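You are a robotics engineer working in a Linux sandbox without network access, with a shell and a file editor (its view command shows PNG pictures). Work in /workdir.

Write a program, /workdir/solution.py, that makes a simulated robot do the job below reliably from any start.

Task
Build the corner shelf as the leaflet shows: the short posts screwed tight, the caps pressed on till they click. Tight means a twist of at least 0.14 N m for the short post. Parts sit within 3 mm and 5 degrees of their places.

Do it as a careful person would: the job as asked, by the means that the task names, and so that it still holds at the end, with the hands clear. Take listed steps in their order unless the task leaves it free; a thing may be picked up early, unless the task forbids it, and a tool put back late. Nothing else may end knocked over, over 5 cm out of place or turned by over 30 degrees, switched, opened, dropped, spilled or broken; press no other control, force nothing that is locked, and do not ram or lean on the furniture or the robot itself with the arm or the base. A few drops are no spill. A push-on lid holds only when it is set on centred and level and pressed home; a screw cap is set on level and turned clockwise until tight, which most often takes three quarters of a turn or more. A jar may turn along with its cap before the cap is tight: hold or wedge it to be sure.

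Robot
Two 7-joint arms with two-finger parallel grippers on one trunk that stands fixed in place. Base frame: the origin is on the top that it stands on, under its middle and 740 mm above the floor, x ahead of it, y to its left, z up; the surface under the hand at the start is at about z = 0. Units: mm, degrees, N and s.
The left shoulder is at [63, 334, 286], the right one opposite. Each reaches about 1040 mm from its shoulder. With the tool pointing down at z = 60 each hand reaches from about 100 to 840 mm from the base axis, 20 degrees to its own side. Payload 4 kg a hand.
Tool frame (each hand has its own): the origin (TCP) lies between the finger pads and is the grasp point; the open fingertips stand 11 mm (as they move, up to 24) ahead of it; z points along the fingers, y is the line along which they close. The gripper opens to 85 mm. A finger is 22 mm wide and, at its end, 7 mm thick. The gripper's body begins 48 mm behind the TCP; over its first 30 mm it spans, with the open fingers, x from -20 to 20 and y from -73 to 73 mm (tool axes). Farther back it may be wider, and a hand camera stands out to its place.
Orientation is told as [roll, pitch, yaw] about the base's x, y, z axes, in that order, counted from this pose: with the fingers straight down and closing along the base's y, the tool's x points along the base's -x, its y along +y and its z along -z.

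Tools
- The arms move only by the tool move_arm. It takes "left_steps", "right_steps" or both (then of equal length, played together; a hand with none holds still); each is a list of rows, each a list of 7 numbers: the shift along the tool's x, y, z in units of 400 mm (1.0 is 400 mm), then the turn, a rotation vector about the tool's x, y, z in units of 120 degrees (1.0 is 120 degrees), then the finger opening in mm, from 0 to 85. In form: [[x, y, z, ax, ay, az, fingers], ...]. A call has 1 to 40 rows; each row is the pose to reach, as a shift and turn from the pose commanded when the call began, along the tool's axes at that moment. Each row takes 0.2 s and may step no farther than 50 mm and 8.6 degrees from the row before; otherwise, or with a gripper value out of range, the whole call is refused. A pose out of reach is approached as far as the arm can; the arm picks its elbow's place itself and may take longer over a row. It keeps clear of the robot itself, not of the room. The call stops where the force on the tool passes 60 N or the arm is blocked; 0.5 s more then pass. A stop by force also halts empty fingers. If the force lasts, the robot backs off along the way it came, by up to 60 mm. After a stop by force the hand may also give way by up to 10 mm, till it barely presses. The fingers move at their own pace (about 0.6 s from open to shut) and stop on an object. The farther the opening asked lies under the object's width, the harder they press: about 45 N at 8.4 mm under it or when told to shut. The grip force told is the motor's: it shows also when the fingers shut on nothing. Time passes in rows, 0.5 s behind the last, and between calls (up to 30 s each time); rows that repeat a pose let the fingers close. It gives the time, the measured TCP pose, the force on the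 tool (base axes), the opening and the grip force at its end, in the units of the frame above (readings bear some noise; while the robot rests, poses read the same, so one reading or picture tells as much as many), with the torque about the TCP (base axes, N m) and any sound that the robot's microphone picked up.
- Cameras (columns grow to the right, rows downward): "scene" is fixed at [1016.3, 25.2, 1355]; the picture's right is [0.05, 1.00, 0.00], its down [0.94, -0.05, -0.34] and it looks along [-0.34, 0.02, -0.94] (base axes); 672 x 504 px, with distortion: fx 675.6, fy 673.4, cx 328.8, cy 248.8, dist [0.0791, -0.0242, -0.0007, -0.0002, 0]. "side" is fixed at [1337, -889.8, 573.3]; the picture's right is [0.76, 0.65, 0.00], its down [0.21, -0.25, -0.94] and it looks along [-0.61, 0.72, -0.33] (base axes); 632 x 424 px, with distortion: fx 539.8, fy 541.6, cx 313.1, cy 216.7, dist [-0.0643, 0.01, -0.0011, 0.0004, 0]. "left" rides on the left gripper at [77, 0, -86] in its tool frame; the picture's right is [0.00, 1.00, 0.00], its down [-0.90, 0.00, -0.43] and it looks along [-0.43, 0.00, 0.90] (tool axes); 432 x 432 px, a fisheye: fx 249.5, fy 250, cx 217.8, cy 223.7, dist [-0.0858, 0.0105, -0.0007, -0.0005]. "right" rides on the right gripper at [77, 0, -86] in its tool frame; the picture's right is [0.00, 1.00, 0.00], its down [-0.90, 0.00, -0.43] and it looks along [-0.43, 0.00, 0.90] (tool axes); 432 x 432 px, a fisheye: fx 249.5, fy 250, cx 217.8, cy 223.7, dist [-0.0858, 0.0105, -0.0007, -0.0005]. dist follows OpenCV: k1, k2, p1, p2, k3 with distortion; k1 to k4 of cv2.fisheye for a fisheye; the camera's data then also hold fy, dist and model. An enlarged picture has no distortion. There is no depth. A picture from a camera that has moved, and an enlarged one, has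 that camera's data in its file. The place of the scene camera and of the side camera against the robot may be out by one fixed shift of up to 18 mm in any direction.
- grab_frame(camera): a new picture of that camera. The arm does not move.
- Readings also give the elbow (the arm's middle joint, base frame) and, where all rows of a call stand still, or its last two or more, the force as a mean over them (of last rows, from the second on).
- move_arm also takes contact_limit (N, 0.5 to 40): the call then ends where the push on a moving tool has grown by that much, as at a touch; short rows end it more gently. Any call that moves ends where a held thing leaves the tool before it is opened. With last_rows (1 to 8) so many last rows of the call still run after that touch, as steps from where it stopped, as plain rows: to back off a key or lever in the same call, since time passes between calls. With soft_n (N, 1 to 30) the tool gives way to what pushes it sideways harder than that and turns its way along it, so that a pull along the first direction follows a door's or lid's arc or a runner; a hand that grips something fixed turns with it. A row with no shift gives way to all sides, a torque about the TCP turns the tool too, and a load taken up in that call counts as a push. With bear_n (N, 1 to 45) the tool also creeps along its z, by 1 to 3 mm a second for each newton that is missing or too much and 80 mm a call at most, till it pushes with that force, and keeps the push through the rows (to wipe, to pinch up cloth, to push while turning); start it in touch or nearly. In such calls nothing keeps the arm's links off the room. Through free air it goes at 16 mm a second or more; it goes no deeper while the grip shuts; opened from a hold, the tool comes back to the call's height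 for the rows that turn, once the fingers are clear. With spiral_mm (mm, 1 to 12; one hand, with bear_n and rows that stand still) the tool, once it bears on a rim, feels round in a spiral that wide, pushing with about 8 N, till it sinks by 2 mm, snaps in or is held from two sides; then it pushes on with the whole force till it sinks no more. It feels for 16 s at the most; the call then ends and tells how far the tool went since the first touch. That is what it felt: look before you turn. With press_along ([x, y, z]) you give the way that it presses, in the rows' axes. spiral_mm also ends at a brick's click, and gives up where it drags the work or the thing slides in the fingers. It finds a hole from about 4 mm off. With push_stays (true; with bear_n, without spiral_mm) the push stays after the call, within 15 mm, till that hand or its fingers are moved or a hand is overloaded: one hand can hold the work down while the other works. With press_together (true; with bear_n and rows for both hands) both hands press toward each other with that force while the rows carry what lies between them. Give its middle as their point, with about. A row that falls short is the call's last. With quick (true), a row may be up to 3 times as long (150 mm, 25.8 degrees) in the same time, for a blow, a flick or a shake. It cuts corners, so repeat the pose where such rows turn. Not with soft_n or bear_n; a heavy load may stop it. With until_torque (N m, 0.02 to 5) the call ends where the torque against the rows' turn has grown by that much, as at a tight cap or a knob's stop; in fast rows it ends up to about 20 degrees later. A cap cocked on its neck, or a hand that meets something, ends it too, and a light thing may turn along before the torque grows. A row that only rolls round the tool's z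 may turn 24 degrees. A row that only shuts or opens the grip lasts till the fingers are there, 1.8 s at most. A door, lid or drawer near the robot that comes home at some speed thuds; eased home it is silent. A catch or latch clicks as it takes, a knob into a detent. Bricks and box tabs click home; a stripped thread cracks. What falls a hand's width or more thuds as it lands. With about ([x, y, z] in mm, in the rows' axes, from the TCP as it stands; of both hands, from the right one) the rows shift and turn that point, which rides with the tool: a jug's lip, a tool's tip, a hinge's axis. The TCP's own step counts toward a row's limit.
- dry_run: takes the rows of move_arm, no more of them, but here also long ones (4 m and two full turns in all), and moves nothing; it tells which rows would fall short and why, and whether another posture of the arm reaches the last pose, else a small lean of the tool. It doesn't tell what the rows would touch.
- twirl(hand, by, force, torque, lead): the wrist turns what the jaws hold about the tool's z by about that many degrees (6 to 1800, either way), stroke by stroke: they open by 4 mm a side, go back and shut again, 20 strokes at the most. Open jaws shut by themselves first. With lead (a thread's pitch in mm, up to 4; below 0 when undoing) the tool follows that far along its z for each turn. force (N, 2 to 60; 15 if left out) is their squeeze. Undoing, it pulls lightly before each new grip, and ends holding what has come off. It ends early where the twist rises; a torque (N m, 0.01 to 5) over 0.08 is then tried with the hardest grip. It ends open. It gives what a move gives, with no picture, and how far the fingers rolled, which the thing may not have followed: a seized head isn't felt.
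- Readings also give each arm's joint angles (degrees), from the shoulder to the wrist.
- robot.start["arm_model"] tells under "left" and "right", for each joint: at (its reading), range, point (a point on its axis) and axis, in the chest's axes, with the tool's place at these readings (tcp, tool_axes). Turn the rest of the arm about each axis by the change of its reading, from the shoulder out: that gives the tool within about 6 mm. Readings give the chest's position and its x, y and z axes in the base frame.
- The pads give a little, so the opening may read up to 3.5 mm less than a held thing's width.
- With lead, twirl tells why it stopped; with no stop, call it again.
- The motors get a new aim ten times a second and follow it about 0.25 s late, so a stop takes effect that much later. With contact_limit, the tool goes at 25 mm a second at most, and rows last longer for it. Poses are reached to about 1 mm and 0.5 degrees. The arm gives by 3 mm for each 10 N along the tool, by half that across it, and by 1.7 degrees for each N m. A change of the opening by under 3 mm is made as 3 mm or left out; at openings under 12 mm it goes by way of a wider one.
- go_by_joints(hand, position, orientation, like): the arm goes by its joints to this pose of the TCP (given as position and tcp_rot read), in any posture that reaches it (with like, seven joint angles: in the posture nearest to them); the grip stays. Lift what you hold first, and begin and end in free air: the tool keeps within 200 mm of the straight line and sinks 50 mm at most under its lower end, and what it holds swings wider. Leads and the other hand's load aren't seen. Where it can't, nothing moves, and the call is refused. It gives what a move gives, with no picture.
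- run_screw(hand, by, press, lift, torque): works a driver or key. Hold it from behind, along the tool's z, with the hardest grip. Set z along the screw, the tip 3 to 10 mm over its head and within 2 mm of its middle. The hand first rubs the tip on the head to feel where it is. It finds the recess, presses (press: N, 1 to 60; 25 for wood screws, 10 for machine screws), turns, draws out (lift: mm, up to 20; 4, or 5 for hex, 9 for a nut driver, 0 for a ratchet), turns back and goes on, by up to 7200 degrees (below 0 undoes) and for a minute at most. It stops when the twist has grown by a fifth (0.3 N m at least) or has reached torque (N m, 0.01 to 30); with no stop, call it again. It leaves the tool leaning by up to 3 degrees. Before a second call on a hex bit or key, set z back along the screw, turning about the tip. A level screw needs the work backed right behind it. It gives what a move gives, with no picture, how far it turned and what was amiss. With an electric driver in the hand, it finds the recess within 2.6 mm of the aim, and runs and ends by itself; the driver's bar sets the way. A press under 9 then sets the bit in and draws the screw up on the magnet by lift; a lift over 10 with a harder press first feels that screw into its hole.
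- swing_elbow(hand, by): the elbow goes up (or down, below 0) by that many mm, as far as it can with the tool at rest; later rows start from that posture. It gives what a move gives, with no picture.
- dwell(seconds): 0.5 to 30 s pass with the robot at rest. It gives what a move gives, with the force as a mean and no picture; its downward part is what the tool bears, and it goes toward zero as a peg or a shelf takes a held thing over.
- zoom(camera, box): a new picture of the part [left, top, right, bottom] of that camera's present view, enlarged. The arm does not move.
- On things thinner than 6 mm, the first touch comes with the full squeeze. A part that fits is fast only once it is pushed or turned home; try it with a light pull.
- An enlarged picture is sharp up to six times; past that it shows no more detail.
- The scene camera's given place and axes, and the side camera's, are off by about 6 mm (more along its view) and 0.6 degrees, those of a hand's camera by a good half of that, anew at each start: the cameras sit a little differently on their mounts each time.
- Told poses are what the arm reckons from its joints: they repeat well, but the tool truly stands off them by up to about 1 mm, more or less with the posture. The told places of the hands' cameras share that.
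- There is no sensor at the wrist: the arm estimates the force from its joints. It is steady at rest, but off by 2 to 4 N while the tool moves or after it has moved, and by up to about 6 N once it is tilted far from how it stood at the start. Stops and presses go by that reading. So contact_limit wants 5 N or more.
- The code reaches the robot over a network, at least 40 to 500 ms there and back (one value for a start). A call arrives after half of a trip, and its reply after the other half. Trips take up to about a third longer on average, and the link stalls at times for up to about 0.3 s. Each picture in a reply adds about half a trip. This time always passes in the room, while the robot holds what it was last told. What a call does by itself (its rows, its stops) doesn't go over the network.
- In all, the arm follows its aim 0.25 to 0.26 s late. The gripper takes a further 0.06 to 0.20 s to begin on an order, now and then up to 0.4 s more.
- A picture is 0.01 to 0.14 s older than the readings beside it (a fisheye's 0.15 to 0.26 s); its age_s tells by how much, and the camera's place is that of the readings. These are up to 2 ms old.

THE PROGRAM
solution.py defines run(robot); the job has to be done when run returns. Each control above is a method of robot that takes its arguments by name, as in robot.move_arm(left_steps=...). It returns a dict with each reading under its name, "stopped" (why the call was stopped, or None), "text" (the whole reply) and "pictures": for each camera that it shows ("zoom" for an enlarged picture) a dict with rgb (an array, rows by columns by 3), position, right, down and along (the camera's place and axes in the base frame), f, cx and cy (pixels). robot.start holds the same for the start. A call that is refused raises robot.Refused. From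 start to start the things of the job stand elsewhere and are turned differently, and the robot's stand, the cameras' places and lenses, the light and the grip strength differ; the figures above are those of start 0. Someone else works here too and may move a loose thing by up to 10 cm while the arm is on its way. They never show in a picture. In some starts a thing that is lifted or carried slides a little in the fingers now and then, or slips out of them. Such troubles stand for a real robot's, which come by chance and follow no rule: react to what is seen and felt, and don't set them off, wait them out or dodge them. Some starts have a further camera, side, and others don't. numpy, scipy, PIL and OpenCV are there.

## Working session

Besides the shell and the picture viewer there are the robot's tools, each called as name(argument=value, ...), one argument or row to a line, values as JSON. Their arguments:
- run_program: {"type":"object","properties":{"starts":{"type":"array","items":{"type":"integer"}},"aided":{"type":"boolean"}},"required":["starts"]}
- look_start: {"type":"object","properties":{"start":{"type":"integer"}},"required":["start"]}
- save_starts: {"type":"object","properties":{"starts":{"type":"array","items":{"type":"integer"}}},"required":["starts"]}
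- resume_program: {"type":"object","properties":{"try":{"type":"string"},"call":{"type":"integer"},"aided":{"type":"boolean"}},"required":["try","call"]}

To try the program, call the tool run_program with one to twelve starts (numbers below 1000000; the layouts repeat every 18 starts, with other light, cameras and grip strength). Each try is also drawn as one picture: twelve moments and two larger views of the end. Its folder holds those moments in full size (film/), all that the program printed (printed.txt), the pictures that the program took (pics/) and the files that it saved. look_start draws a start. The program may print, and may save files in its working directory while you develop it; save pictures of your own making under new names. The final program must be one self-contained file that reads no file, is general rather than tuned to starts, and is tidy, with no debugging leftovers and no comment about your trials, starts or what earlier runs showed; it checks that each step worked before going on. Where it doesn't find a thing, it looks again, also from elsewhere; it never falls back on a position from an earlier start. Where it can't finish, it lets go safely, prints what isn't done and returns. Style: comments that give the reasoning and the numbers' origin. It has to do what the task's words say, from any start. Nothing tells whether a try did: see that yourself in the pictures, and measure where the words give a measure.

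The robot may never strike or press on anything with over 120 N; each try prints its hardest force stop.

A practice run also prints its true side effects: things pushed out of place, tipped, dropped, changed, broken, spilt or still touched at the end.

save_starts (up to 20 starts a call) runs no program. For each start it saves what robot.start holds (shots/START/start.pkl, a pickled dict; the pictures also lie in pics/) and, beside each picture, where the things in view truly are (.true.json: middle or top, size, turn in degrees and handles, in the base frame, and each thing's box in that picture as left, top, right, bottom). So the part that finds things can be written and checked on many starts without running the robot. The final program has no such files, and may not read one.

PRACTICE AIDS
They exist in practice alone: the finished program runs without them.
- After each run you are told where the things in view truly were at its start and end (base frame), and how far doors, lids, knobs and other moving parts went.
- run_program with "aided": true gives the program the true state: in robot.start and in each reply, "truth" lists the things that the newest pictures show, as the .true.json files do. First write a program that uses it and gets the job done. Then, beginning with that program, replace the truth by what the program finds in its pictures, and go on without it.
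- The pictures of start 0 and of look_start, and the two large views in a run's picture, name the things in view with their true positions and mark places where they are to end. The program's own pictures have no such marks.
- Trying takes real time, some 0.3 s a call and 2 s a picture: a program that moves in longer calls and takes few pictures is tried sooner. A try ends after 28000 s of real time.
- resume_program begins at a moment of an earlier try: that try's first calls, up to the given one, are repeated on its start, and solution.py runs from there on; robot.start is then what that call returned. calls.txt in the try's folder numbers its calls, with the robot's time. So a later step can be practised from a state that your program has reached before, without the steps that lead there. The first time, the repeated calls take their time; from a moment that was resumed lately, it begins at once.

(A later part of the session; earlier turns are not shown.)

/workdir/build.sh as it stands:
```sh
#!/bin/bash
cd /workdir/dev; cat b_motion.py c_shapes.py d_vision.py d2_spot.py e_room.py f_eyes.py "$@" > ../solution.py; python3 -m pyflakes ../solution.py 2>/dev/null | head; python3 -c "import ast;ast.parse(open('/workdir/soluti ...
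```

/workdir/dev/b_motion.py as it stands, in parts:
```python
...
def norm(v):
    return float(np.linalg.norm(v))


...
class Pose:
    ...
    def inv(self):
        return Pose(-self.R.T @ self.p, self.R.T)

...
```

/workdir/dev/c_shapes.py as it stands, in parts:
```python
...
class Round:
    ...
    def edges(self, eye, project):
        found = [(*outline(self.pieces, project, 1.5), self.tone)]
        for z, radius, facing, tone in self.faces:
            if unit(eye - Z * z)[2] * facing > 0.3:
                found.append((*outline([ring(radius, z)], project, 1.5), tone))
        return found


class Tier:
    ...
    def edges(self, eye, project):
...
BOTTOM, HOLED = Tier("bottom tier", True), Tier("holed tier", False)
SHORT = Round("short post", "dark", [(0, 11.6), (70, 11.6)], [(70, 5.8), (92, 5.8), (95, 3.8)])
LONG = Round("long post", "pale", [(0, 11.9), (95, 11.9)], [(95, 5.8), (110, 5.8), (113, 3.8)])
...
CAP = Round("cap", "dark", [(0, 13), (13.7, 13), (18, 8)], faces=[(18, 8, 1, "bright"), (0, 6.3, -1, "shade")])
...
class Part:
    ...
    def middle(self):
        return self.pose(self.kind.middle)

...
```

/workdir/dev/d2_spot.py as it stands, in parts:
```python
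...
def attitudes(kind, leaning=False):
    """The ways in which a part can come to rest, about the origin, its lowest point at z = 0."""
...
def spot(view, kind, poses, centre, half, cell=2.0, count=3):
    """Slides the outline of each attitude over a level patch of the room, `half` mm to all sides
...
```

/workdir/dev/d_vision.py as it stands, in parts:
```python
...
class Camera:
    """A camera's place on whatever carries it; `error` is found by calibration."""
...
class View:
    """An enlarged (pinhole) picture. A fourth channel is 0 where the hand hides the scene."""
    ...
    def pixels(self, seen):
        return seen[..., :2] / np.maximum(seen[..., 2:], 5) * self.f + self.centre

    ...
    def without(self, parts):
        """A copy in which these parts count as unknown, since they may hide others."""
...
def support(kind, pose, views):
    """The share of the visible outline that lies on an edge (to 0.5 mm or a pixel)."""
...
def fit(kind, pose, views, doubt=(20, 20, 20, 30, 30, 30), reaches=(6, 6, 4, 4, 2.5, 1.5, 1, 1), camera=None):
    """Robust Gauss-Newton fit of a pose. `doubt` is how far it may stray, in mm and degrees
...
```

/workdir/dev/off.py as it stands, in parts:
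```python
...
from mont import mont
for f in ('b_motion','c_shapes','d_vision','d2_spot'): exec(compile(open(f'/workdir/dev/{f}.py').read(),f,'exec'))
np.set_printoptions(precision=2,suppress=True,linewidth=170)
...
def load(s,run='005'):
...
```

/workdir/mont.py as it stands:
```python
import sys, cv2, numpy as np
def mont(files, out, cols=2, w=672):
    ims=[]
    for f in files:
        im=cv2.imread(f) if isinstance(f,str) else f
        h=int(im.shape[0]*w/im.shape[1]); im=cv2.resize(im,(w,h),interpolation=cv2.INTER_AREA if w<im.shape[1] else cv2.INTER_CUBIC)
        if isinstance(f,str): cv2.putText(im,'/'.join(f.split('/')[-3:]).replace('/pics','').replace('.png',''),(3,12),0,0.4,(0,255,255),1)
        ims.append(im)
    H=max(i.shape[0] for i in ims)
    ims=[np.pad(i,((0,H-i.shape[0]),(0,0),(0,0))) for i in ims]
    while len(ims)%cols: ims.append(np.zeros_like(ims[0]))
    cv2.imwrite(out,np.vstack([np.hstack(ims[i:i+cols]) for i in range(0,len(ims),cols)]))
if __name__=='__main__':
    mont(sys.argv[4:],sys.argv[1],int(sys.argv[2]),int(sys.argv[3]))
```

run_program(
  starts=[1,2,3,4,5,6,7,8,9,10,11,12],
  aided=true,
)

```text
start 1: the program ran to its end; ended at 162 s after 90 calls; force stops 0; side effects: none; picture: runs/010_start1/film.png
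truly, at the start (base frame, mm): holed tier middle [450.0, -190.0, 53.0], turned 90.0 degrees; holed tier middle [450.0, 320.0, 53.0], turned 90.0 degrees; long post middle [600.0, 270.0, 72.0], turned 90.0 degrees; long post middle [600.0, 335.0, 72.0], turned 90.0 degrees; long post middle [600.0, 400.0, 72.0], turned 90.0 degrees; short post middle [585.0, -126.0, 27.0], turned 118.0 degrees; post cap middle [479.0, 201.0, 24.0], turned -60.0 degrees; short post middle [650.0, -136.0, 27.0], turned 171.0 degrees; post cap middle [674.0, -55.0, 9.0], turned -153.0 degrees; short post middle [484.0, -326.0, 27.0], turned 88.0 degrees; post cap middle [491.0, -123.0, 24.0], turned 125.0 degrees; corner shelf leaflet middle [183.0, 60.0, 133.0], turned 90.0 degrees; studded bottom tier middle [450.0, 65.0, 32.0], turned 90.0 degrees; corner shelf kit board middle [495.0, 65.0, 20.0], turned 90.0 degrees
truly, at the end (base frame, mm): holed tier middle [450.0, -190.0, 53.0], turned 90.0 degrees; holed tier middle [450.0, 320.0, 53.0], turned 90.0 degrees; long post middle [600.0, 270.0, 72.0], turned 90.0 degrees; long post middle [600.0, 335.0, 72.0], turned 90.0 degrees; long post middle [600.0, 400.0, 72.0], turned 90.0 degrees; short post middle [585.0, -126.0, 27.0], turned 118.0 degrees; post cap middle [479.0, 201.0, 24.0], turned -60.0 degrees; short post middle [650.0, -136.0, 27.0], turned 171.0 degrees; post cap middle [674.0, -55.0, 9.0], turned -153.0 degrees; short post middle [484.0, -326.0, 27.0], turned 88.0 degrees; post cap middle [491.0, -123.0, 24.0], turned 125.0 degrees; seat cover middle [289.0, 669.0, 58.0], its own corners [[418.0, 786.0, 59.0], [170.0, 791.0, 59.0], [163.0, 558.0, 59.0], [411.0, 554.0, 59.0]], 100% lying open; stool seat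 board middle [290.0, 670.0, 49.0], turned 180.0 degrees
truly, parts that move: first panel cam turns from 0 (shut) to 170 (open) degrees: -0 at the start, -0 to -0 on the way, -0 at the end
right [365.18 -20.14  22.76] [-0.01 -0.19  0.  ] [-4.72 -3.4   1.93 -0.13  0.29 -0.26] 0.64
[  66.3   18.9   18.3   86.6   -6.    75.3 -137.1] 59.0 11.0
[ 21.1  29.    3.2  70.   -1.5  80.9 -18.1] 69.4 9.9
[-3.  25.4  6.5 75.9 -2.9 78.7  9.4] 77.5 7.9
[ 13.7   3.1 -12.4 106.    0.7  70.8 -26.2] 86.5 11.1
left [365.96 -19.72  22.68] [ 0.12 -0.17  0.06] [-2.37 -2.   -3.58 -0.17 -0.03  0.05] 0.65
[  54.7    8.    16.3  101.5   -2.4   70.8 -127.6] 131.0 10.1
[ 9.8 25.7  4.8 76.4 -2.  78.1 -4.8] 141.3 9.5
[-14.7  29.3   8.3  70.5  -3.9  80.5  22.7] 149.3 7.5
[ -2.4  -0.9  -7.1 110.8   0.   70.2  -4.5] 158.3 9.1

start 2: the program ran to its end; ended at 157 s after 90 calls; force stops 0; side effects: none; picture: runs/010_start2/film.png
truly, at the start (base frame, mm): holed tier middle [450.0, -190.0, 53.0], turned 90.0 degrees; holed tier middle [450.0, 320.0, 53.0], turned 90.0 degrees; long post middle [600.0, 270.0, 72.0], turned 90.0 degrees; long post middle [600.0, 335.0, 72.0], turned 90.0 degrees; long post middle [600.0, 400.0, 72.0], turned 90.0 degrees; short post middle [692.0, -137.0, 15.0], turned -43.0 degrees; post cap middle [609.0, 212.0, 24.0], turned 17.0 degrees; short post middle [538.0, -51.0, 27.0], turned 163.0 degrees; post cap middle [479.0, -64.0, 24.0], turned 116.0 degrees; short post middle [599.0, -332.0, 27.0], turned 98.0 degrees; post cap middle [515.0, 178.0, 24.0], turned 90.0 degrees; studded bottom tier middle [450.0, 65.0, 32.0], turned 90.0 degrees; corner shelf kit board middle [495.0, 65.0, 20.0], turned 90.0 degrees; corner shelf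 leaflet middle [178.0, 63.0, 133.0], turned 90.0 degrees; seat cover middle [289.0, 669.0, 58.0], its own corners [[418.0, 786.0, 59.0], [170.0, 791.0, 59.0], [163.0, 558.0, 59.0], [411.0, 554.0, 59.0]], 100% lying open
truly, at the end (base frame, mm): holed tier middle [450.0, -190.0, 53.0], turned 90.0 degrees; holed tier middle [450.0, 320.0, 53.0], turned 90.0 degrees; long post middle [600.0, 270.0, 72.0], turned 90.0 degrees; long post middle [600.0, 335.0, 72.0], turned 90.0 degrees; long post middle [600.0, 400.0, 72.0], turned 90.0 degrees; short post middle [692.0, -137.0, 15.0], turned -43.0 degrees; post cap middle [609.0, 212.0, 24.0], turned 17.0 degrees; short post middle [538.0, -51.0, 27.0], turned 163.0 degrees; post cap middle [479.0, -64.0, 24.0], turned 116.0 degrees; short post middle [599.0, -332.0, 27.0], turned 98.0 degrees; post cap middle [515.0, 178.0, 24.0], turned 90.0 degrees; seat cover middle [289.0, 669.0, 58.0], its own corners [[418.0, 786.0, 59.0], [170.0, 791.0, 59.0], [163.0, 558.0, 59.0], [411.0, 554.0, 59.0]], 100% lying open; stool seat board middle [290.0, 670.0, 49.0], turned 180.0 degrees
truly, parts that move: first panel cam turns from 0 (shut) to 170 (open) degrees: -0 at the start, -0 to -0 on the way, -0 at the end
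right [364.68 -19.94  22.76] [ 0.02 -0.1  -0.  ] [  0.38  -1.07 -11.14   0.18  -0.27   0.18] 0.64
[  66.1   20.1   18.7   86.7   -6.6   74.2 -136.7] 58.8 11.2
[ 21.7  29.3   2.9  71.4  -1.5  79.4 -18.9] 68.8 9.8
[-2.4 25.3  6.2 78.  -2.7 76.9  8.6] 76.5 7.7
[ 14.7   3.7 -12.6 107.3   0.8  69.2 -27.7] 85.2 9.0
left [363.98 -19.63  22.73] [ 0.11 -0.11  0.  ] [ 5.35 -0.01  0.28 -0.33 -0.34  0.02] 0.64
[  54.5    7.    14.8  102.2   -1.7   71.1 -129.3] 126.7 10.0
[10.2 25.5  6.7 76.3 -2.8 78.4 -3.6] 136.7 9.5
[-14.5  29.5   9.9  69.8  -4.8  81.1  23.9] 144.4 7.5
[ -2.   -1.   -5.4 110.5   0.1  70.6  -3.5] 153.1 8.6

start 3: the program ran to its end; ended at 139 s after 90 calls; force stops 0; side effects: none; picture: runs/010_start3/film.png
truly, at the start (base frame, mm): holed tier middle [450.0, -190.0, 53.0], turned 90.0 degrees; holed tier middle [450.0, 320.0, 53.0], turned 90.0 degrees; long post middle [600.0, 270.0, 72.0], turned 90.0 degrees; long post middle [600.0, 335.0, 72.0], turned 90.0 degrees; long post middle [600.0, 400.0, 72.0], turned 90.0 degrees; short post middle [594.0, 53.0, 27.0], turned -137.0 degrees; post cap middle [682.0, 86.0, 9.0], turned 13.0 degrees; short post middle [520.0, -325.0, 27.0], turned -135.0 degrees; post cap middle [675.0, 329.0, 9.0], turned 130.0 degrees; short post middle [624.0, -363.0, 18.0], turned -59.0 degrees; post cap middle [524.0, 414.0, 24.0], turned -75.0 degrees; corner shelf leaflet middle [184.0, 53.0, 133.0], turned 92.0 degrees; studded bottom tier middle [450.0, 65.0, 32.0], turned 90.0 degrees; corner shelf kit board middle [495.0, 65.0, 20.0], turned 90.0 degrees; seat cover middle [289.0, 669.0, 58.0], its own corners [[418.0, 786.0, 59.0], [170.0, 791.0, 59.0], [163.0, 558.0, 59.0], [411.0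, 554.0, 59.0]], 100% lying open; stool seat board middle [290.0, 670.0, 49.0], turned 180.0 degrees
truly, at the end (base frame, mm): holed tier middle [450.0, -190.0, 53.0], turned 90.0 degrees; holed tier middle [450.0, 320.0, 53.0], turned 90.0 degrees; long post middle [600.0, 270.0, 72.0], turned 90.0 degrees; long post middle [600.0, 335.0, 72.0], turned 90.0 degrees; long post middle [600.0, 400.0, 72.0], turned 90.0 degrees; short post middle [594.0, 53.0, 27.0], turned -137.0 degrees; post cap middle [682.0, 86.0, 9.0], turned 13.0 degrees; short post middle [520.0, -325.0, 27.0], turned -135.0 degrees; post cap middle [675.0, 329.0, 9.0], turned 130.0 degrees; short post middle [624.0, -363.0, 18.0], turned -59.0 degrees; post cap middle [524.0, 414.0, 24.0], turned -75.0 degrees; seat cover middle [289.0, 669.0, 58.0], its own corners [[418.0, 786.0, 59.0], [170.0, 791.0, 59.0], [163.0, 558.0, 59.0], [411.0, 554.0, 59.0]], 100% lying open; stool seat board middle [290.0, 670.0, 49.0], turned 180.0 degrees
truly, parts that move: first panel cam turns from 0 (shut) to 170 (open) degrees: -0 at the start, -0 to -0 on the way, -0 at the end
right [364.98 -19.54  22.96] [ 0.01 -0.09  0.09] [-1.4   0.47 -1.01 -0.11  0.    0.32] 0.65
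[  66.2   19.4   18.8   86.8   -6.2   74.9 -136.7] 54.4 9.1
[ 21.8  29.7   3.5  69.7  -1.6  80.6 -18.6] 63.4 9.1
[-2.2 25.7  6.6 76.3 -2.8 78.   8.7] 69.8 7.2
[ 15.1   4.  -11.9 105.9   1.   70.2 -27.3] 77.2 7.1
left [365.09 -20.66  22.94] [ 0.08 -0.1   0.06] [ 0.33 -2.03  4.82 -0.25 -0.21  0.16] 0.65
[  54.     7.    15.   101.2   -2.    71.9 -128.4] 113.4 8.4
[ 9.2 25.7  4.6 74.9 -2.  79.6 -4.8] 122.1 8.4
[-14.2  29.5   9.7  68.9  -4.8  82.1  23.3] 128.5 7.2
[ -1.7  -1.1  -5.7 109.6  -0.1  71.6  -4. ] 136.0 7.3

start 4: the program ran to its end; ended at 146 s after 90 calls; force stops 0; side effects: none; picture: runs/010_start4/film.png
truly, at the start (base frame, mm): holed tier middle [450.0, -240.0, 53.0], turned 90.0 degrees; holed tier middle [450.0, 270.0, 53.0], turned 90.0 degrees; long post middle [600.0, 220.0, 72.0], turned 90.0 degrees; long post middle [600.0, 285.0, 72.0], turned 90.0 degrees; long post middle [600.0, 350.0, 72.0], turned 90.0 degrees; short post middle [604.0, -380.0, 27.0], turned 80.0 degrees; post cap middle [614.0, 136.0, 24.0], turned -147.0 degrees; short post middle [593.0, -105.0, 27.0], turned -161.0 degrees; post cap middle [547.0, 231.0, 24.0], turned 103.0 degrees; short post middle [529.0, -107.0, 27.0], turned 100.0 degrees; post cap middle [683.0, 384.0, 9.0], turned -121.0 degrees; studded bottom tier middle [450.0, 15.0, 32.0], turned 90.0 degrees; corner shelf leaflet middle [172.0, 1.0, 133.0], turned 86.0 degrees; corner shelf kit board middle [495.0, 15.0, 20.0], turned 90.0 degrees
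truly, at the end (base frame, mm): holed tier middle [450.0, -240.0, 53.0], turned 90.0 degrees; holed tier middle [450.0, 270.0, 53.0], turned 90.0 degrees; long post middle [600.0, 220.0, 72.0], turned 90.0 degrees; long post middle [600.0, 285.0, 72.0], turned 90.0 degrees; long post middle [600.0, 350.0, 72.0], turned 90.0 degrees; short post middle [604.0, -380.0, 27.0], turned 80.0 degrees; post cap middle [614.0, 136.0, 24.0], turned -147.0 degrees; short post middle [593.0, -105.0, 27.0], turned -161.0 degrees; post cap middle [547.0, 231.0, 24.0], turned 103.0 degrees; short post middle [529.0, -107.0, 27.0], turned 100.0 degrees; post cap middle [683.0, 384.0, 9.0], turned -121.0 degrees; seat cover middle [288.0, 619.0, 58.0], its own corners [[418.0, 736.0, 59.0], [170.0, 741.0, 59.0], [163.0, 509.0, 59.0], [411.0, 504.0, 59.0]], 100% lying open; stool seat board middle [290.0, 620.0, 49.0], turned 180.0 degrees
right [364.68 -70.06  22.94] [ 0.02 -0.09  0.06] [ 2.47 -2.42  5.57 -0.04 -0.42 -0.24] 0.6
[  64.    14.3   21.    92.6   -5.5   74.2 -132.1] 55.1 9.2
[ 19.   27.6   7.1  72.1  -3.2  80.4 -12.3] 64.6 10.7
[-5.5 26.7 10.3 73.7 -4.6 79.9 15.4] 71.5 8.1
[ 10.3   1.2  -8.1 107.6   0.3  71.3 -18.6] 79.6 7.5
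left [365.96 -69.89  22.74] [-0.01 -0.17  0.14] [ 0.77 -0.79  3.15  0.22 -0.11  0.25] 0.67
[  57.3   11.8   13.6   95.9   -3.    72.8 -132.9] 118.4 8.9
[ 12.3  27.2   0.6  73.1  -0.2  79.8 -11.8] 127.8 8.7
[-11.9  27.6   4.3  72.4  -1.9  80.1  15.9] 134.7 7.3
[  1.3   0.4 -12.3 108.7   0.1  70.9 -13.7] 142.7 8.1

start 5: the program ran to its end; ended at 163 s after 90 calls; force stops 0; side effects: none; picture: runs/010_start5/film.png
truly, at the start (base frame, mm): holed tier middle [400.0, -240.0, 53.0], turned 90.0 degrees; holed tier middle [400.0, 270.0, 53.0], turned 90.0 degrees; long post middle [550.0, 220.0, 72.0], turned 90.0 degrees; long post middle [550.0, 285.0, 72.0], turned 90.0 degrees; long post middle [550.0, 350.0, 72.0], turned 90.0 degrees; short post middle [631.0, -236.0, 12.0], turned -87.0 degrees; post cap middle [582.0, 101.0, 24.0], turned 149.0 degrees; short post middle [532.0, -206.0, 27.0], turned -31.0 degrees; post cap middle [562.0, -96.0, 24.0], turned -23.0 degrees; short post middle [633.0, -44.0, 12.0], turned 105.0 degrees; post cap middle [488.0, -146.0, 24.0], turned -67.0 degrees; studded bottom tier middle [400.0, 15.0, 32.0], turned 90.0 degrees; corner shelf kit board middle [445.0, 15.0, 20.0], turned 90.0 degrees; corner shelf leaflet middle [160.0, 15.0, 133.0], turned 90.0 degrees
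truly, at the end (base frame, mm): holed tier middle [400.0, -240.0, 53.0], turned 90.0 degrees; holed tier middle [400.0, 270.0, 53.0], turned 90.0 degrees; long post middle [550.0, 220.0, 72.0], turned 90.0 degrees; long post middle [550.0, 285.0, 72.0], turned 90.0 degrees; long post middle [550.0, 350.0, 72.0], turned 90.0 degrees; short post middle [631.0, -236.0, 12.0], turned -87.0 degrees; post cap middle [582.0, 101.0, 24.0], turned 149.0 degrees; short post middle [532.0, -206.0, 27.0], turned -31.0 degrees; post cap middle [562.0, -96.0, 24.0], turned -23.0 degrees; short post middle [633.0, -44.0, 12.0], turned 105.0 degrees; post cap middle [488.0, -146.0, 24.0], turned -67.0 degrees; seat cover middle [239.0, 619.0, 58.0], its own corners [[368.0, 736.0, 59.0], [120.0, 741.0, 59.0], [113.0, 508.0, 59.0], [361.0, 504.0, 59.0]], 100% lying open; stool seat board middle [240.0, 620.0, 49.0], turned 180.0 degrees
truly, parts that move: first panel cam turns from 0 (shut) to 170 (open) degrees: -0 at the start, -0 to -0 on the way, -0 at the end
right [314.91 -70.3   22.78] [ 0.06 -0.06 -0.15] [-3.88 -1.34 -6.4  -0.09 -0.13 -0.19] 0.64
[  70.9   10.3   19.4   99.6   -3.6   70.6 -140.6] 59.9 9.6
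[ 32.9  48.7  -1.6  35.5   1.1  95.6 -79. ] 69.0 9.1
[ -1.9  12.1   1.8  96.8  -0.6  71.1 -41.4] 78.2 10.6
[  2.4 -15.8   6.7 123.5   1.6  72.1 -41.7] 87.0 8.7
left [314.57 -70.13  22.83] [ 0.06 -0.12 -0.  ] [-1.38  2.43 -0.73  0.11  0.14 -0.23] 0.67
[  57.8    7.8    6.7  101.6   -1.    70.8 -140.8] 131.8 9.1
[ 29.6  47.9  -6.8  36.6   5.2  95.6 -78.7] 140.8 8.9
[-10.5  13.2  -5.6  94.7   1.4  72.  -40.4] 149.9 8.1
[ -8.2 -14.4   2.9 121.9   0.9  72.4 -34.3] 159.0 8.6

start 6: the program ran to its end; ended at 132 s after 90 calls; force stops 0; side effects: none; picture: runs/010_start6/film.png
truly, at the start (base frame, mm): holed tier middle [450.0, -290.0, 53.0], turned 90.0 degrees; holed tier middle [450.0, 220.0, 53.0], turned 90.0 degrees; long post middle [600.0, 170.0, 72.0], turned 90.0 degrees; long post middle [600.0, 235.0, 72.0], turned 90.0 degrees; long post middle [600.0, 300.0, 72.0], turned 90.0 degrees; short post middle [683.0, -201.0, 15.0], turned -57.0 degrees; post cap middle [535.0, -393.0, 24.0], turned -132.0 degrees; short post middle [646.0, -428.0, 27.0], turned 88.0 degrees; post cap middle [685.0, -105.0, 9.0], turned -160.0 degrees; short post middle [562.0, -163.0, 27.0], turned 142.0 degrees; post cap middle [554.0, 167.0, 24.0], turned -52.0 degrees; seat cover middle [289.0, 569.0, 58.0], its own corners [[418.0, 686.0, 59.0], [170.0, 691.0, 59.0], [163.0, 458.0, 59.0], [411.0, 454.0, 59.0]], 100% lying open; stool seat board middle [290.0, 570.0, 49.0], turned 180.0 degrees; cordless stapler middle [322.0, 840.0, 67.0], turned -177.0 degrees; cordless stapler trigger middle [320.0, 821.0, 67.0], slid to -0.0 (shut 0.0, open 7.0); studded bottom tier middle [450.0, -35.0, 32.0], turned 90.0 degrees
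truly, at the end (base frame, mm): holed tier middle [450.0, -290.0, 53.0], turned 90.0 degrees; holed tier middle [450.0, 220.0, 53.0], turned 90.0 degrees; long post middle [600.0, 170.0, 72.0], turned 90.0 degrees; long post middle [600.0, 235.0, 72.0], turned 90.0 degrees; long post middle [600.0, 300.0, 72.0], turned 90.0 degrees; short post middle [683.0, -201.0, 15.0], turned -57.0 degrees; post cap middle [535.0, -393.0, 24.0], turned -132.0 degrees; short post middle [646.0, -428.0, 27.0], turned 88.0 degrees; post cap middle [685.0, -105.0, 9.0], turned -160.0 degrees; short post middle [562.0, -163.0, 27.0], turned 142.0 degrees; post cap middle [554.0, 167.0, 24.0], turned -52.0 degrees; seat cover middle [289.0, 569.0, 58.0], its own corners [[418.0, 686.0, 59.0], [170.0, 691.0, 59.0], [163.0, 458.0, 59.0], [411.0, 454.0, 59.0]], 100% lying open; stool seat board middle [290.0, 570.0, 49.0], turned 180.0 degrees
truly, parts that move: cordless stapler trigger slides from 0 (shut) to 7 (open) mm: -0 at the start, -0 to -0 on the way, -0 at the end
right [ 364.83 -120.1    22.87] [-0.02 -0.12  0.04] [-3.65 -0.9   1.57 -0.08 -0.43 -0.44] 0.65
[  62.8    8.8   22.6  100.2   -3.5   71.6 -129.4] 52.7 9.2
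[15.6 26.3 11.8 75.1 -5.2 79.3 -4.1] 61.0 8.5
[-8.4 29.1 16.4 70.8 -7.8 81.2 24. ] 66.9 6.2
[  7.   -0.6  -0.6 109.9   0.1  70.9  -7.6] 73.8 6.8
left [ 363.69 -119.9    23.03] [ 0.1   0.05 -0.16] [ 0.58 -3.64  0.52  0.2   0.14  0.22] 0.66
[  60.7   17.2   12.8   88.8   -4.    74.6 -137.3] 107.5 7.6
[ 16.3  28.4  -2.5  71.4   1.2  80.1 -18.7] 115.8 8.1
[-8.1 25.6  1.2 75.7 -0.7 78.6  9.2] 121.6 6.6
[  6.7   2.4 -16.9 106.8   0.7  70.8 -23.8] 128.5 7.4

start 7: the program ran to its end; ended at 136 s after 90 calls; force stops 0; side effects: none; picture: runs/010_start7/film.png
truly, at the start (base frame, mm): holed tier middle [450.0, -190.0, 53.0], turned 90.0 degrees; holed tier middle [450.0, 320.0, 53.0], turned 90.0 degrees; long post middle [600.0, 270.0, 72.0], turned 90.0 degrees; long post middle [600.0, 335.0, 72.0], turned 90.0 degrees; long post middle [600.0, 400.0, 72.0], turned 90.0 degrees; short post middle [487.0, -55.0, 27.0], turned 95.0 degrees; post cap middle [513.0, -130.0, 24.0], turned -173.0 degrees; short post middle [616.0, -279.0, 27.0], turned 162.0 degrees; post cap middle [677.0, 244.0, 9.0], turned 153.0 degrees; short post middle [705.0, 83.0, 12.0], turned 91.0 degrees; post cap middle [548.0, 191.0, 24.0], turned 46.0 degrees; studded bottom tier middle [450.0, 65.0, 32.0], turned 90.0 degrees; corner shelf kit board middle [495.0, 65.0, 20.0], turned 90.0 degrees; corner shelf leaflet middle [193.0, 54.0, 133.0], turned 93.0 degrees; seat cover middle [288.0, 669.0, 58.0], its own corners [[418.0, 786.0, 59.0], [170.0, 791.0, 59.0], [163.0, 559.0, 59.0], [411.0, 554.0, 59.0]], 100% lying open; stool seat board middle [290.0, 670.0, 49.0], turned 180.0 degrees
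truly, at the end (base frame, mm): holed tier middle [450.0, -190.0, 53.0], turned 90.0 degrees; holed tier middle [450.0, 320.0, 53.0], turned 90.0 degrees; long post middle [600.0, 270.0, 72.0], turned 90.0 degrees; long post middle [600.0, 335.0, 72.0], turned 90.0 degrees; long post middle [600.0, 400.0, 72.0], turned 90.0 degrees; short post middle [487.0, -55.0, 27.0], turned 95.0 degrees; post cap middle [513.0, -130.0, 24.0], turned -173.0 degrees; short post middle [616.0, -279.0, 27.0], turned 162.0 degrees; post cap middle [677.0, 244.0, 9.0], turned 153.0 degrees; short post middle [705.0, 83.0, 12.0], turned 91.0 degrees; post cap middle [548.0, 191.0, 24.0], turned 46.0 degrees; seat cover middle [288.0, 669.0, 58.0], its own corners [[418.0, 786.0, 59.0], [170.0, 791.0, 59.0], [163.0, 559.0, 59.0], [411.0, 554.0, 59.0]], 100% lying open; stool seat board middle [290.0, 670.0, 49.0], turned 180.0 degrees
right [365.3  -19.76  22.9 ] [ 0.03 -0.08 -0.14] [ 1.49  0.57  4.24 -0.23  0.03  0.18] 0.65
[  66.    19.1   19.4   86.5   -6.6   75.4 -135.7] 53.2 8.4
[ 20.9  30.2   2.2  68.1  -1.2  81.9 -19. ] 61.8 11.1
[-3.  26.   5.3 75.  -2.3 79.2  8.1] 68.1 7.1
[ 14.1   4.2 -12.9 104.9   0.9  71.1 -27.4] 75.3 7.3
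left [364.88 -20.06  22.75] [ 0.07 -0.17  0.14] [-0.75 -0.59 -0.12  0.14 -0.29  0.16] 0.65
[  53.5    7.5   14.8  101.6   -2.1   71.2 -127.9] 110.7 8.0
[10.2 25.6  5.7 76.1 -2.4 78.3 -4.6] 119.4 8.4
[-14.4  29.2   9.1  70.3  -4.5  80.7  23.1] 125.6 6.7
[ -2.   -1.1  -6.5 110.6   0.   70.3  -4.5] 132.9 7.4

start 8: the program ran to its end; ended at 139 s after 90 calls; force stops 0; side effects: none; picture: runs/010_start8/film.png
truly, at the start (base frame, mm): holed tier middle [450.0, -190.0, 53.0], turned 90.0 degrees; holed tier middle [450.0, 320.0, 53.0], turned 90.0 degrees; long post middle [600.0, 270.0, 72.0], turned 90.0 degrees; long post middle [600.0, 335.0, 72.0], turned 90.0 degrees; long post middle [600.0, 400.0, 72.0], turned 90.0 degrees; short post middle [678.0, -92.0, 12.0], turned -14.0 degrees; post cap middle [624.0, -39.0, 24.0], turned -65.0 degrees; short post middle [501.0, -62.0, 27.0], turned 92.0 degrees; post cap middle [572.0, 83.0, 24.0], turned 117.0 degrees; short post middle [646.0, 63.0, 27.0], turned 163.0 degrees; post cap middle [600.0, 227.0, 24.0], turned -86.0 degrees; studded bottom tier middle [450.0, 65.0, 32.0], turned 90.0 degrees; corner shelf kit board middle [495.0, 65.0, 20.0], turned 90.0 degrees; corner shelf leaflet middle [195.0, 48.0, 133.0], turned 91.0 degrees
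truly, at the end (base frame, mm): holed tier middle [450.0, -190.0, 53.0], turned 90.0 degrees; holed tier middle [450.0, 320.0, 53.0], turned 90.0 degrees; long post middle [600.0, 270.0, 72.0], turned 90.0 degrees; long post middle [600.0, 335.0, 72.0], turned 90.0 degrees; long post middle [600.0, 400.0, 72.0], turned 90.0 degrees; short post middle [678.0, -92.0, 12.0], turned -14.0 degrees; post cap middle [624.0, -39.0, 24.0], turned -65.0 degrees; short post middle [501.0, -62.0, 27.0], turned 92.0 degrees; post cap middle [572.0, 83.0, 24.0], turned 117.0 degrees; short post middle [646.0, 63.0, 27.0], turned 163.0 degrees; post cap middle [600.0, 227.0, 24.0], turned -86.0 degrees; seat cover middle [288.0, 669.0, 58.0], its own corners [[418.0, 786.0, 59.0], [170.0, 791.0, 59.0], [163.0, 559.0, 59.0], [411.0, 554.0, 59.0]], 100% lying open; stool seat board middle [290.0, 670.0, 49.0], turned 180.0 degrees
right [365.37 -19.83  22.91] [ 0.01 -0.12 -0.05] [ 3.1  -1.91 -0.62  0.13 -0.11 -0.26] 0.66
[  65.4   19.8   18.3   85.8   -6.3   75.4 -136.3] 53.9 9.2
[ 21.8  29.5   3.   69.7  -1.5  80.8 -19.2] 62.7 9.3
[-2.2 25.3  6.3 76.5 -2.8 78.2  8.2] 69.1 8.2
[ 14.9   3.7 -12.6 105.8   0.9  70.4 -28. ] 76.5 8.2
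left [364.54 -19.51  22.72] [ 0.11 -0.14 -0.03] [ 0.61 -0.33 -2.75 -0.01 -0.34  0.33] 0.67
[  54.     7.6   14.9  101.9   -1.9   70.8 -128.6] 112.7 9.4
[10.2 25.7  6.  76.3 -2.7 78.3 -4.3] 121.5 8.3
[-14.4  29.5   9.4  70.3  -4.6  80.8  23.2] 128.0 6.6
[ -2.   -1.   -6.1 110.9  -0.1  70.   -4.1] 135.5 7.6

start 9: the program ran to its end; ended at 135 s after 90 calls; force stops 0; side effects: none; picture: runs/010_start9/film.png
truly, at the start (base frame, mm): holed tier middle [450.0, -190.0, 53.0], turned 90.0 degrees; holed tier middle [450.0, 320.0, 53.0], turned 90.0 degrees; long post middle [600.0, 270.0, 72.0], turned 90.0 degrees; long post middle [600.0, 335.0, 72.0], turned 90.0 degrees; long post middle [600.0, 400.0, 72.0], turned 90.0 degrees; short post middle [608.0, -22.0, 27.0], turned 158.0 degrees; post cap middle [669.0, 65.0, 15.0], turned -46.0 degrees; short post middle [682.0, -272.0, 16.0], turned -65.0 degrees; post cap middle [555.0, 230.0, 24.0], turned 54.0 degrees; short post middle [571.0, -92.0, 27.0], turned 102.0 degrees; post cap middle [645.0, -172.0, 24.0], turned 35.0 degrees; studded bottom tier middle [450.0, 65.0, 32.0], turned 90.0 degrees; corner shelf kit board middle [495.0, 65.0, 20.0], turned 90.0 degrees; corner shelf leaflet middle [172.0, 55.0, 133.0], turned 89.0 degrees
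truly, at the end (base frame, mm): holed tier middle [450.0, -190.0, 53.0], turned 90.0 degrees; holed tier middle [450.0, 320.0, 53.0], turned 90.0 degrees; long post middle [600.0, 270.0, 72.0], turned 90.0 degrees; long post middle [600.0, 335.0, 72.0], turned 90.0 degrees; long post middle [600.0, 400.0, 72.0], turned 90.0 degrees; short post middle [608.0, -22.0, 27.0], turned 158.0 degrees; post cap middle [669.0, 65.0, 15.0], turned -46.0 degrees; short post middle [682.0, -272.0, 16.0], turned -65.0 degrees; post cap middle [555.0, 230.0, 24.0], turned 54.0 degrees; short post middle [571.0, -92.0, 27.0], turned 102.0 degrees; post cap middle [645.0, -172.0, 24.0], turned 35.0 degrees; seat cover middle [289.0, 669.0, 58.0], its own corners [[418.0, 786.0, 59.0], [170.0, 791.0, 59.0], [163.0, 558.0, 59.0], [411.0, 554.0, 59.0]], 100% lying open; stool seat board middle [290.0, 670.0, 49.0], turned 180.0 degrees
right [364.65 -20.16  22.86] [-0.01 -0.08  0.06] [-0.27 -2.48 -5.07 -0.22  0.17 -0.1 ] 0.65
[  66.1   19.8   18.5   86.8   -6.4   74.3 -137.1] 52.9 8.9
[ 21.5  29.2   3.   71.1  -1.7  79.8 -18.5] 61.5 9.0
[-2.5 25.1  6.4 77.8 -2.9 77.2  8.9] 67.6 7.8
[ 14.4   3.4 -12.6 107.    0.7  69.6 -27.3] 74.8 8.1
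left [364.92 -20.26  22.74] [ 0.11 -0.11  0.09] [ 2.21  2.02  2.47  0.05 -0.21  0.33] 0.64
[  53.7    7.    15.1  101.9   -2.    71.4 -128.2] 109.9 8.8
[ 9.  25.9  4.4 75.4 -2.1 78.7 -4.6] 118.5 8.6
[-14.3  29.7   9.8  69.2  -5.   81.4  23.5] 124.7 6.2
[ -1.6  -0.8  -5.5 110.   -0.2  70.7  -3.9] 131.8 7.2

start 10: the program ran to its end; ended at 136 s after 90 calls; force stops 0; side effects: none; picture: runs/010_start10/film.png
truly, at the start (base frame, mm): holed tier middle [450.0, -240.0, 53.0], turned 90.0 degrees; holed tier middle [450.0, 270.0, 53.0], turned 90.0 degrees; long post middle [600.0, 220.0, 72.0], turned 90.0 degrees; long post middle [600.0, 285.0, 72.0], turned 90.0 degrees; long post middle [600.0, 350.0, 72.0], turned 90.0 degrees; short post middle [594.0, -373.0, 27.0], turned -82.0 degrees; post cap middle [537.0, -215.0, 24.0], turned 107.0 degrees; short post middle [619.0, -126.0, 27.0], turned -75.0 degrees; post cap middle [545.0, -148.0, 24.0], turned 47.0 degrees; short post middle [629.0, -47.0, 27.0], turned 125.0 degrees; post cap middle [642.0, 197.0, 24.0], turned -67.0 degrees; studded bottom tier middle [450.0, 15.0, 32.0], turned 90.0 degrees; corner shelf kit board middle [495.0, 15.0, 20.0], turned 90.0 degrees; corner shelf leaflet middle [210.0, 15.0, 133.0], turned 90.0 degrees
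truly, at the end (base frame, mm): holed tier middle [450.0, -240.0, 53.0], turned 90.0 degrees; holed tier middle [450.0, 270.0, 53.0], turned 90.0 degrees; long post middle [600.0, 220.0, 72.0], turned 90.0 degrees; long post middle [600.0, 285.0, 72.0], turned 90.0 degrees; long post middle [600.0, 350.0, 72.0], turned 90.0 degrees; short post middle [594.0, -373.0, 27.0], turned -82.0 degrees; post cap middle [537.0, -215.0, 24.0], turned 107.0 degrees; short post middle [619.0, -126.0, 27.0], turned -75.0 degrees; post cap middle [545.0, -148.0, 24.0], turned 47.0 degrees; short post middle [629.0, -47.0, 27.0], turned 125.0 degrees; post cap middle [642.0, 197.0, 24.0], turned -67.0 degrees; seat cover middle [289.0, 619.0, 58.0], its own corners [[418.0, 736.0, 59.0], [170.0, 741.0, 59.0], [163.0, 508.0, 59.0], [411.0, 504.0, 59.0]], 100% lying open; stool seat board middle [290.0, 620.0, 49.0], turned 180.0 degrees
truly, parts that move: island right top drawer slides from 0 (shut) to 351 (open) mm: 0 at the start, 0 to 0 on the way, 0 at the end
right [364.88 -70.13  22.74] [ 0.02 -0.09 -0.04] [-0.43 -1.7  -9.8   0.05  0.07  0.15] 0.63
[  65.4   15.    21.5   94.1   -5.8   71.9 -132.6] 53.6 9.0
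[ 19.   27.    7.3  75.3  -3.3  77.9 -12. ] 62.2 8.5
[-5.7 26.3 10.6 76.7 -4.7 77.4 16.1] 68.3 7.1
[  9.9   0.7  -8.1 110.4   0.2  68.9 -18.2] 75.5 7.9
left [363.96 -70.19  22.91] [ 0.03 -0.11 -0.03] [-0.21  0.92  1.4   0.31 -0.07 -0.06] 0.64
[  58.3   12.    15.2   95.9   -3.4   72.6 -132.5] 110.5 10.9
[ 13.3  27.1   1.5  73.6  -0.7  79.5 -11.9] 119.0 8.5
[-11.   27.5   5.1  73.   -2.4  79.7  15.9] 125.2 6.1
[  2.6   0.6 -11.8 108.9   0.2  70.6 -14.5] 132.3 7.0

start 11: the program ran to its end; ended at 143 s after 90 calls; force stops 0; side effects: none; picture: runs/010_start11/film.png
truly, at the start (base frame, mm): holed tier middle [450.0, -190.0, 53.0], turned 90.0 degrees; holed tier middle [450.0, 320.0, 53.0], turned 90.0 degrees; long post middle [600.0, 270.0, 72.0], turned 90.0 degrees; long post middle [600.0, 335.0, 72.0], turned 90.0 degrees; long post middle [600.0, 400.0, 72.0], turned 90.0 degrees; short post middle [688.0, 19.0, 12.0], turned 7.0 degrees; post cap middle [613.0, -59.0, 24.0], turned -44.0 degrees; short post middle [537.0, -329.0, 27.0], turned -7.0 degrees; post cap middle [549.0, 296.0, 24.0], turned -165.0 degrees; short post middle [655.0, -284.0, 27.0], turned -55.0 degrees; post cap middle [673.0, -47.0, 9.0], turned 150.0 degrees; studded bottom tier middle [450.0, 65.0, 32.0], turned 90.0 degrees; corner shelf kit board middle [495.0, 65.0, 20.0], turned 90.0 degrees; corner shelf leaflet middle [191.0, 61.0, 133.0], turned 89.0 degrees
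truly, at the end (base frame, mm): holed tier middle [450.0, -190.0, 53.0], turned 90.0 degrees; holed tier middle [450.0, 320.0, 53.0], turned 90.0 degrees; long post middle [600.0, 270.0, 72.0], turned 90.0 degrees; long post middle [600.0, 335.0, 72.0], turned 90.0 degrees; long post middle [600.0, 400.0, 72.0], turned 90.0 degrees; short post middle [688.0, 19.0, 12.0], turned 7.0 degrees; post cap middle [613.0, -59.0, 24.0], turned -44.0 degrees; short post middle [537.0, -329.0, 27.0], turned -7.0 degrees; post cap middle [549.0, 296.0, 24.0], turned -165.0 degrees; short post middle [655.0, -284.0, 27.0], turned -55.0 degrees; post cap middle [673.0, -47.0, 9.0], turned 150.0 degrees; seat cover middle [288.0, 669.0, 58.0], its own corners [[418.0, 786.0, 59.0], [170.0, 791.0, 59.0], [163.0, 559.0, 59.0], [411.0, 554.0, 59.0]], 100% lying open; stool seat board middle [290.0, 670.0, 49.0], turned 180.0 degrees
right [365.07 -19.75  22.84] [ 0.05 -0.11 -0.08] [ 0.12 -2.06 -3.45  0.07  0.2   0.23] 0.66
[  66.1   19.9   18.7   86.4   -6.2   74.9 -136.8] 56.3 9.1
[ 21.7  29.5   3.2  70.4  -1.6  80.3 -18.7] 65.0 8.9
[-2.3 25.5  6.4 77.  -2.8 77.7  8.7] 71.3 7.9
[ 14.9   3.7 -12.4 106.4   0.9  70.  -27.6] 78.6 7.9
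left [365.3  -19.67  22.8 ] [ 0.08 -0.15  0.03] [-0.81 -2.88  1.01 -0.05  0.39  0.06] 0.63
[  54.9    7.6   16.1  101.3   -2.1   71.5 -128.3] 116.6 9.3
[ 9.6 25.5  5.1 75.7 -2.3 78.8 -4.5] 125.5 8.2
[-15.   29.3   8.5  69.8  -4.3  81.3  23.1] 132.0 6.6
[ -2.8  -1.1  -6.8 110.3  -0.2  70.9  -3.9] 139.4 7.7

start 12: the program ran to its end; ended at 128 s after 90 calls; force stops 0; side effects: none; picture: runs/010_start12/film.png
truly, at the start (base frame, mm): holed tier middle [400.0, -240.0, 53.0], turned 90.0 degrees; holed tier middle [400.0, 270.0, 53.0], turned 90.0 degrees; long post middle [550.0, 220.0, 72.0], turned 90.0 degrees; long post middle [550.0, 285.0, 72.0], turned 90.0 degrees; long post middle [550.0, 350.0, 72.0], turned 90.0 degrees; short post middle [404.0, -110.0, 27.0], turned 112.0 degrees; post cap middle [628.0, 241.0, 9.0], turned -75.0 degrees; short post middle [632.0, -341.0, 15.0], turned 60.0 degrees; post cap middle [532.0, -186.0, 24.0], turned -140.0 degrees; short post middle [581.0, -92.0, 27.0], turned -56.0 degrees; post cap middle [446.0, -132.0, 24.0], turned 2.0 degrees; studded bottom tier middle [400.0, 15.0, 32.0], turned 90.0 degrees; corner shelf kit board middle [445.0, 15.0, 20.0], turned 90.0 degrees; corner shelf leaflet middle [160.0, 15.0, 133.0], turned 90.0 degrees
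truly, at the end (base frame, mm): holed tier middle [400.0, -240.0, 53.0], turned 90.0 degrees; holed tier middle [400.0, 270.0, 53.0], turned 90.0 degrees; long post middle [550.0, 220.0, 72.0], turned 90.0 degrees; long post middle [550.0, 285.0, 72.0], turned 90.0 degrees; long post middle [550.0, 350.0, 72.0], turned 90.0 degrees; short post middle [404.0, -110.0, 27.0], turned 112.0 degrees; post cap middle [628.0, 241.0, 9.0], turned -75.0 degrees; short post middle [632.0, -341.0, 15.0], turned 60.0 degrees; post cap middle [532.0, -186.0, 24.0], turned -140.0 degrees; short post middle [581.0, -92.0, 27.0], turned -56.0 degrees; post cap middle [446.0, -132.0, 24.0], turned 2.0 degrees; seat cover middle [238.0, 619.0, 58.0], its own corners [[368.0, 736.0, 59.0], [120.0, 741.0, 59.0], [113.0, 509.0, 59.0], [361.0, 504.0, 59.0]], 100% lying open; stool seat board middle [240.0, 620.0, 49.0], turned 180.0 degrees
right [315.29 -69.87  22.82] [ 0.02 -0.12 -0.03] [ 0.26  0.95 -2.61 -0.16 -0.05 -0.32] 0.66
[  69.9   10.1   18.9   99.4   -3.5   70.9 -140.1] 50.7 7.5
[ 22.8  21.1   9.7  84.1  -3.5  75.1 -12.8] 58.9 8.5
[-2.7 20.4 15.2 85.4 -5.4 74.8 18.4] 64.6 8.8
[ 10.2  -5.3 -10.  115.2  -0.9  69.9 -19.8] 71.3 7.3
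left [315.44 -70.16  22.79] [ 0.08 -0.17  0.14] [-0.97  0.97  3.37 -0.21 -0.12  0.03] 0.66
[  59.3    7.4    8.5  101.    -1.1   71.5 -140.5] 104.3 8.2
[ 30.1  48.1  -4.8  35.2   3.6  96.9 -78.1] 111.3 7.2
[ -9.   13.   -3.7  94.    0.9  73.1 -39.9] 118.4 7.1
[ -6.5 -14.6   4.1 121.    1.1  73.6 -34.9] 124.9 6.9
```

```bash
cd /workdir; cat >> dev/d2_spot.py <<'E'


def readings(kind, views, centre, half, count):
    """Ways to read the pictures as parts of this kind, fitted to all of them: (support, part)."""
    cell = 4.0 if isinstance(kind, Tier) else 2.0
    found = []
    for view in views:
        for score, pose in spot(view, kind, attitudes(kind), centre, half, cell, count):
            if score > 0.3:
                pose = fit(kind, pose, views, (10, 10, 10, 15, 15, 15), (6, 5, 4, 3, 2, 1.5, 1))
                found.append((support(kind, pose, views), Part(kind, pose)))
    return found
E
cat > dev/off2.py <<'E'
import sys,pickle,time,glob; sys.path.insert(0,'/workdir')
from mont import mont
for f in ('b_motion','c_shapes','d_vision','d2_spot','e_room','f_eyes'): exec(compile(open(f'/workdir/dev/{f}.py').read(),f,'exec'))
np.set_printoptions(precision=2,suppress=True,linewidth=170)
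def mkview(cam,image,f,centre,p,R):
    v=View.__new__(View); v.camera,v.image,v.f,v.centre,v.carrier=cam,image.astype(np.float32),f,centre,Pose(p,R); return v
def mkcam(p,R,e,m):
    k=Camera.__new__(Camera); k.told,k.error,k.mat=Pose(p,R),e,m; return k
def sweep(s):
    out,c,T=pickle.load(open(glob.glob(f'/workdir/runs/0[01][09]_start{s}/sweep.pkl')[0],'rb')); cams={h:mkcam(*x) for h,x in c.items()}
    return [(n,cen,[mkview(cams[n],*v) for v in V],Pose(p,R)) for n,cen,V,p,R in out],T
def draw(v,items,gain=1):
    im=(v.image[...,2::-1]*gain).clip(0,255).astype(np.uint8).copy(); im[v.image[...,3]<0.5,2]//=2
    for kind,pose in items:
        rel=v.pose.inv()@pose
        for P,N,t in kind.edges(rel.inv().p,lambda q:v.pixels(rel(q))):
            if len(P):
                for u in v.pixels(rel(P)): cv2.circle(im,tuple(int(a) for a in np.clip(u*16,-1e6,1e6)),10,(0,0,255),-1,cv2.LINE_AA,4)
    return im
E
cat > dev/t_rec.py <<'E'
exec(open('/workdir/dev/off2.py').read())
for s in map(int,sys.argv[1:]):
    P,T=sweep(s); t0=time.time(); allf={k:[] for k in (SHORT,CAP,LONG)}
    b=P[0][3]; tiers=[Part(BOTTOM,b)]+[Part(HOLED,b+[0,y,17]) for y in(-255,255)]
    for n,c,V,base in P:
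        V=[v.without(tiers) for v in V]
        for kind in allf: allf[kind]+=readings(kind,V,c,116,5)
    print('START',s,round(time.time()-t0))
    for kind,found in allf.items():
        tr=[np.array(t['centre']) for t in T if t['name'].endswith(kind.name)]; found.sort(key=lambda x:-x[0]); out=[];acc=[]
        for a,p in found:
            if any(norm(p.middle-q.middle)<18 for q in acc): continue
            acc.append(p); d=min(norm(p.middle-q) for q in tr); out.append('%s%.2f t%d'%('*%d:'%d if d<12 else '',a,p.tilt))
        print('  ',kind.name,' | '.join(out[:7]))
E
(python3 dev/t_rec.py 0 1 2 3 > /tmp/a.txt & python3 dev/t_rec.py 5 7 9 12 > /tmp/b.txt; wait); cat /tmp/a.txt /tmp/b.txt
```

```text
START 0 8
   short post *0:0.68 t91 | *1:0.59 t90 | 0.54 t86 | 0.49 t8 | 0.46 t5 | 0.43 t88 | 0.39 t18
   cap *0:0.62 t1 | *1:0.62 t1 | *2:0.60 t80 | 0.51 t88 | 0.47 t89 | 0.43 t103 | 0.40 t77
   long post *1:0.92 t0 | *1:0.85 t0 | *0:0.81 t0 | 0.35 t82 | 0.28 t4 | 0.26 t93 | 0.26 t93
START 1 8
   short post 0.62 t14 | *1:0.62 t89 | 0.54 t21 | *2:0.51 t86 | *1:0.50 t88 | 0.50 t89 | 0.48 t86
   cap *1:0.65 t3 | *0:0.61 t2 | *0:0.51 t1 | 0.48 t102 | 0.47 t103 | 0.43 t94 | 0.42 t103
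   long post *2:0.91 t0 | *1:0.87 t0 | *0:0.81 t0 | 0.33 t79 | 0.31 t5 | 0.28 t90 | 0.27 t10
START 2 8
   short post *1:0.67 t108 | *0:0.62 t90 | 0.58 t1 | 0.51 t71 | 0.50 t91 | *0:0.50 t89 | 0.48 t91
   cap *2:0.77 t4 | *0:0.63 t2 | *1:0.61 t3 | 0.50 t84 | 0.46 t79 | 0.40 t84 | 0.40 t78
   long post *1:0.88 t0 | *1:0.88 t0 | *0:0.81 t0 | 0.35 t8 | 0.35 t11 | 0.35 t4 | 0.34 t4
START 3 8
   short post *1:0.71 t107 | *1:0.69 t90 | 0.56 t89 | 0.55 t74 | 0.51 t83 | *1:0.46 t89 | 0.44 t10
   cap *1:0.73 t1 | *0:0.69 t2 | *1:0.68 t0 | 0.47 t90 | 0.45 t80 | 0.45 t104 | 0.43 t81
   long post *1:0.87 t0 | *1:0.82 t0 | *0:0.76 t0 | 0.33 t18 | 0.32 t19 | 0.32 t6 | 0.30 t79
START 5 8
   short post *1:0.66 t90 | *0:0.54 t92 | 0.46 t79 | 0.45 t7 | 0.42 t13 | 0.40 t89 | 0.38 t91
   cap *1:0.60 t3 | *1:0.60 t2 | 0.35 t86 | 0.33 t8 | 0.30 t95 | 0.29 t113 | 0.26 t88
   long post *0:0.93 t0 | *0:0.87 t0 | 0.35 t89 | 0.33 t89 | 0.29 t77 | 0.28 t90 | 0.28 t89
START 7 8
   short post *1:0.70 t90 | 0.64 t21 | 0.60 t19 | *1:0.57 t90 | 0.51 t3 | 0.50 t87 | *0:0.49 t89
   cap *0:0.71 t4 | *1:0.66 t7 | *1:0.61 t1 | 0.45 t85 | 0.45 t87 | 0.43 t91 | 0.43 t92
   long post *1:0.92 t0 | *0:0.83 t0 | *0:0.79 t0 | 0.41 t82 | 0.39 t4 | 0.38 t5 | 0.37 t5
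START 9 7
   short post 0.66 t14 | *0:0.61 t79 | 0.60 t23 | 0.53 t4 | 0.52 t4 | 0.51 t100 | 0.49 t85
   cap *0:0.59 t5 | *3:0.56 t108 | *4:0.52 t79 | 0.47 t76 | 0.41 t76 | 0.39 t77 | 0.38 t88
   long post *2:0.90 t0 | *1:0.80 t0 | *0:0.78 t0 | 0.38 t89 | 0.35 t92 | 0.30 t14 | 0.29 t89
START 12 8
   short post *0:0.66 t78 | *1:0.58 t91 | 0.51 t100 | 0.49 t3 | 0.48 t3 | 0.45 t3 | 0.44 t97
   cap *2:0.71 t1 | *0:0.66 t6 | *0:0.62 t6 | 0.51 t93 | 0.43 t92 | 0.41 t102 | 0.40 t80
   long post *0:0.92 t0 | *0:0.85 t0 | 0.39 t6 | 0.30 t8 | 0.29 t76 | 0.28 t18 | 0.26 t88
```

```bash
cd /workdir; cat > dev/t_show.py <<'E'
exec(open('/workdir/dev/off2.py').read())
ims=[]
for s,k in eval(sys.argv[1]):
    P,T=sweep(s); n,c,V,b=P[k]; tiers=[Part(BOTTOM,b)]+[Part(HOLED,b+[0,y,17]) for y in(-255,255)]
    V=[v.without(tiers) for v in V]; f=sorted(readings(SHORT,V,c,116,5),key=lambda x:-x[0])[:4]; print([(round(a,2),p.middle.round(),round(p.tilt)) for a,p in f])
    ims+=[draw(v,[(p.kind,p.pose) for a,p in f]) for v in V]
mont(ims,'/workdir/pics/m.png',4,480)
E
python3 dev/t_show.py "[(9,1),(5,1),(5,5),(1,2)]"
```

```text
[(0.53, array([ 642., -169.,   64.]), 4), (0.53, array([ 643., -169.,   64.]), 4), (0.52, array([662.,  63.,  54.]), 5), (0.42, array([569., -90.,  22.]), 98)]
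[(0.66, array([ 630., -236.,   11.]), 90), (0.54, array([632., -44.,  13.]), 92), (0.53, array([633., -44.,  12.]), 90), (0.51, array([ 630., -232.,   11.]), 90)]
[(0.45, array([588.,  97.,  49.]), 8), (0.42, array([575., 109.,  52.]), 14), (0.27, array([458.,  64.,  64.]), 8), (0.22, array([523., 218.,  61.]), 9)]
[(0.4, array([ 646., -165.,   68.]), 9), (0.4, array([ 646., -166.,   68.]), 8), (0.3, array([ 505., -324.,   24.]), 100), (0.28, array([ 507., -325.,   31.]), 86)]
```

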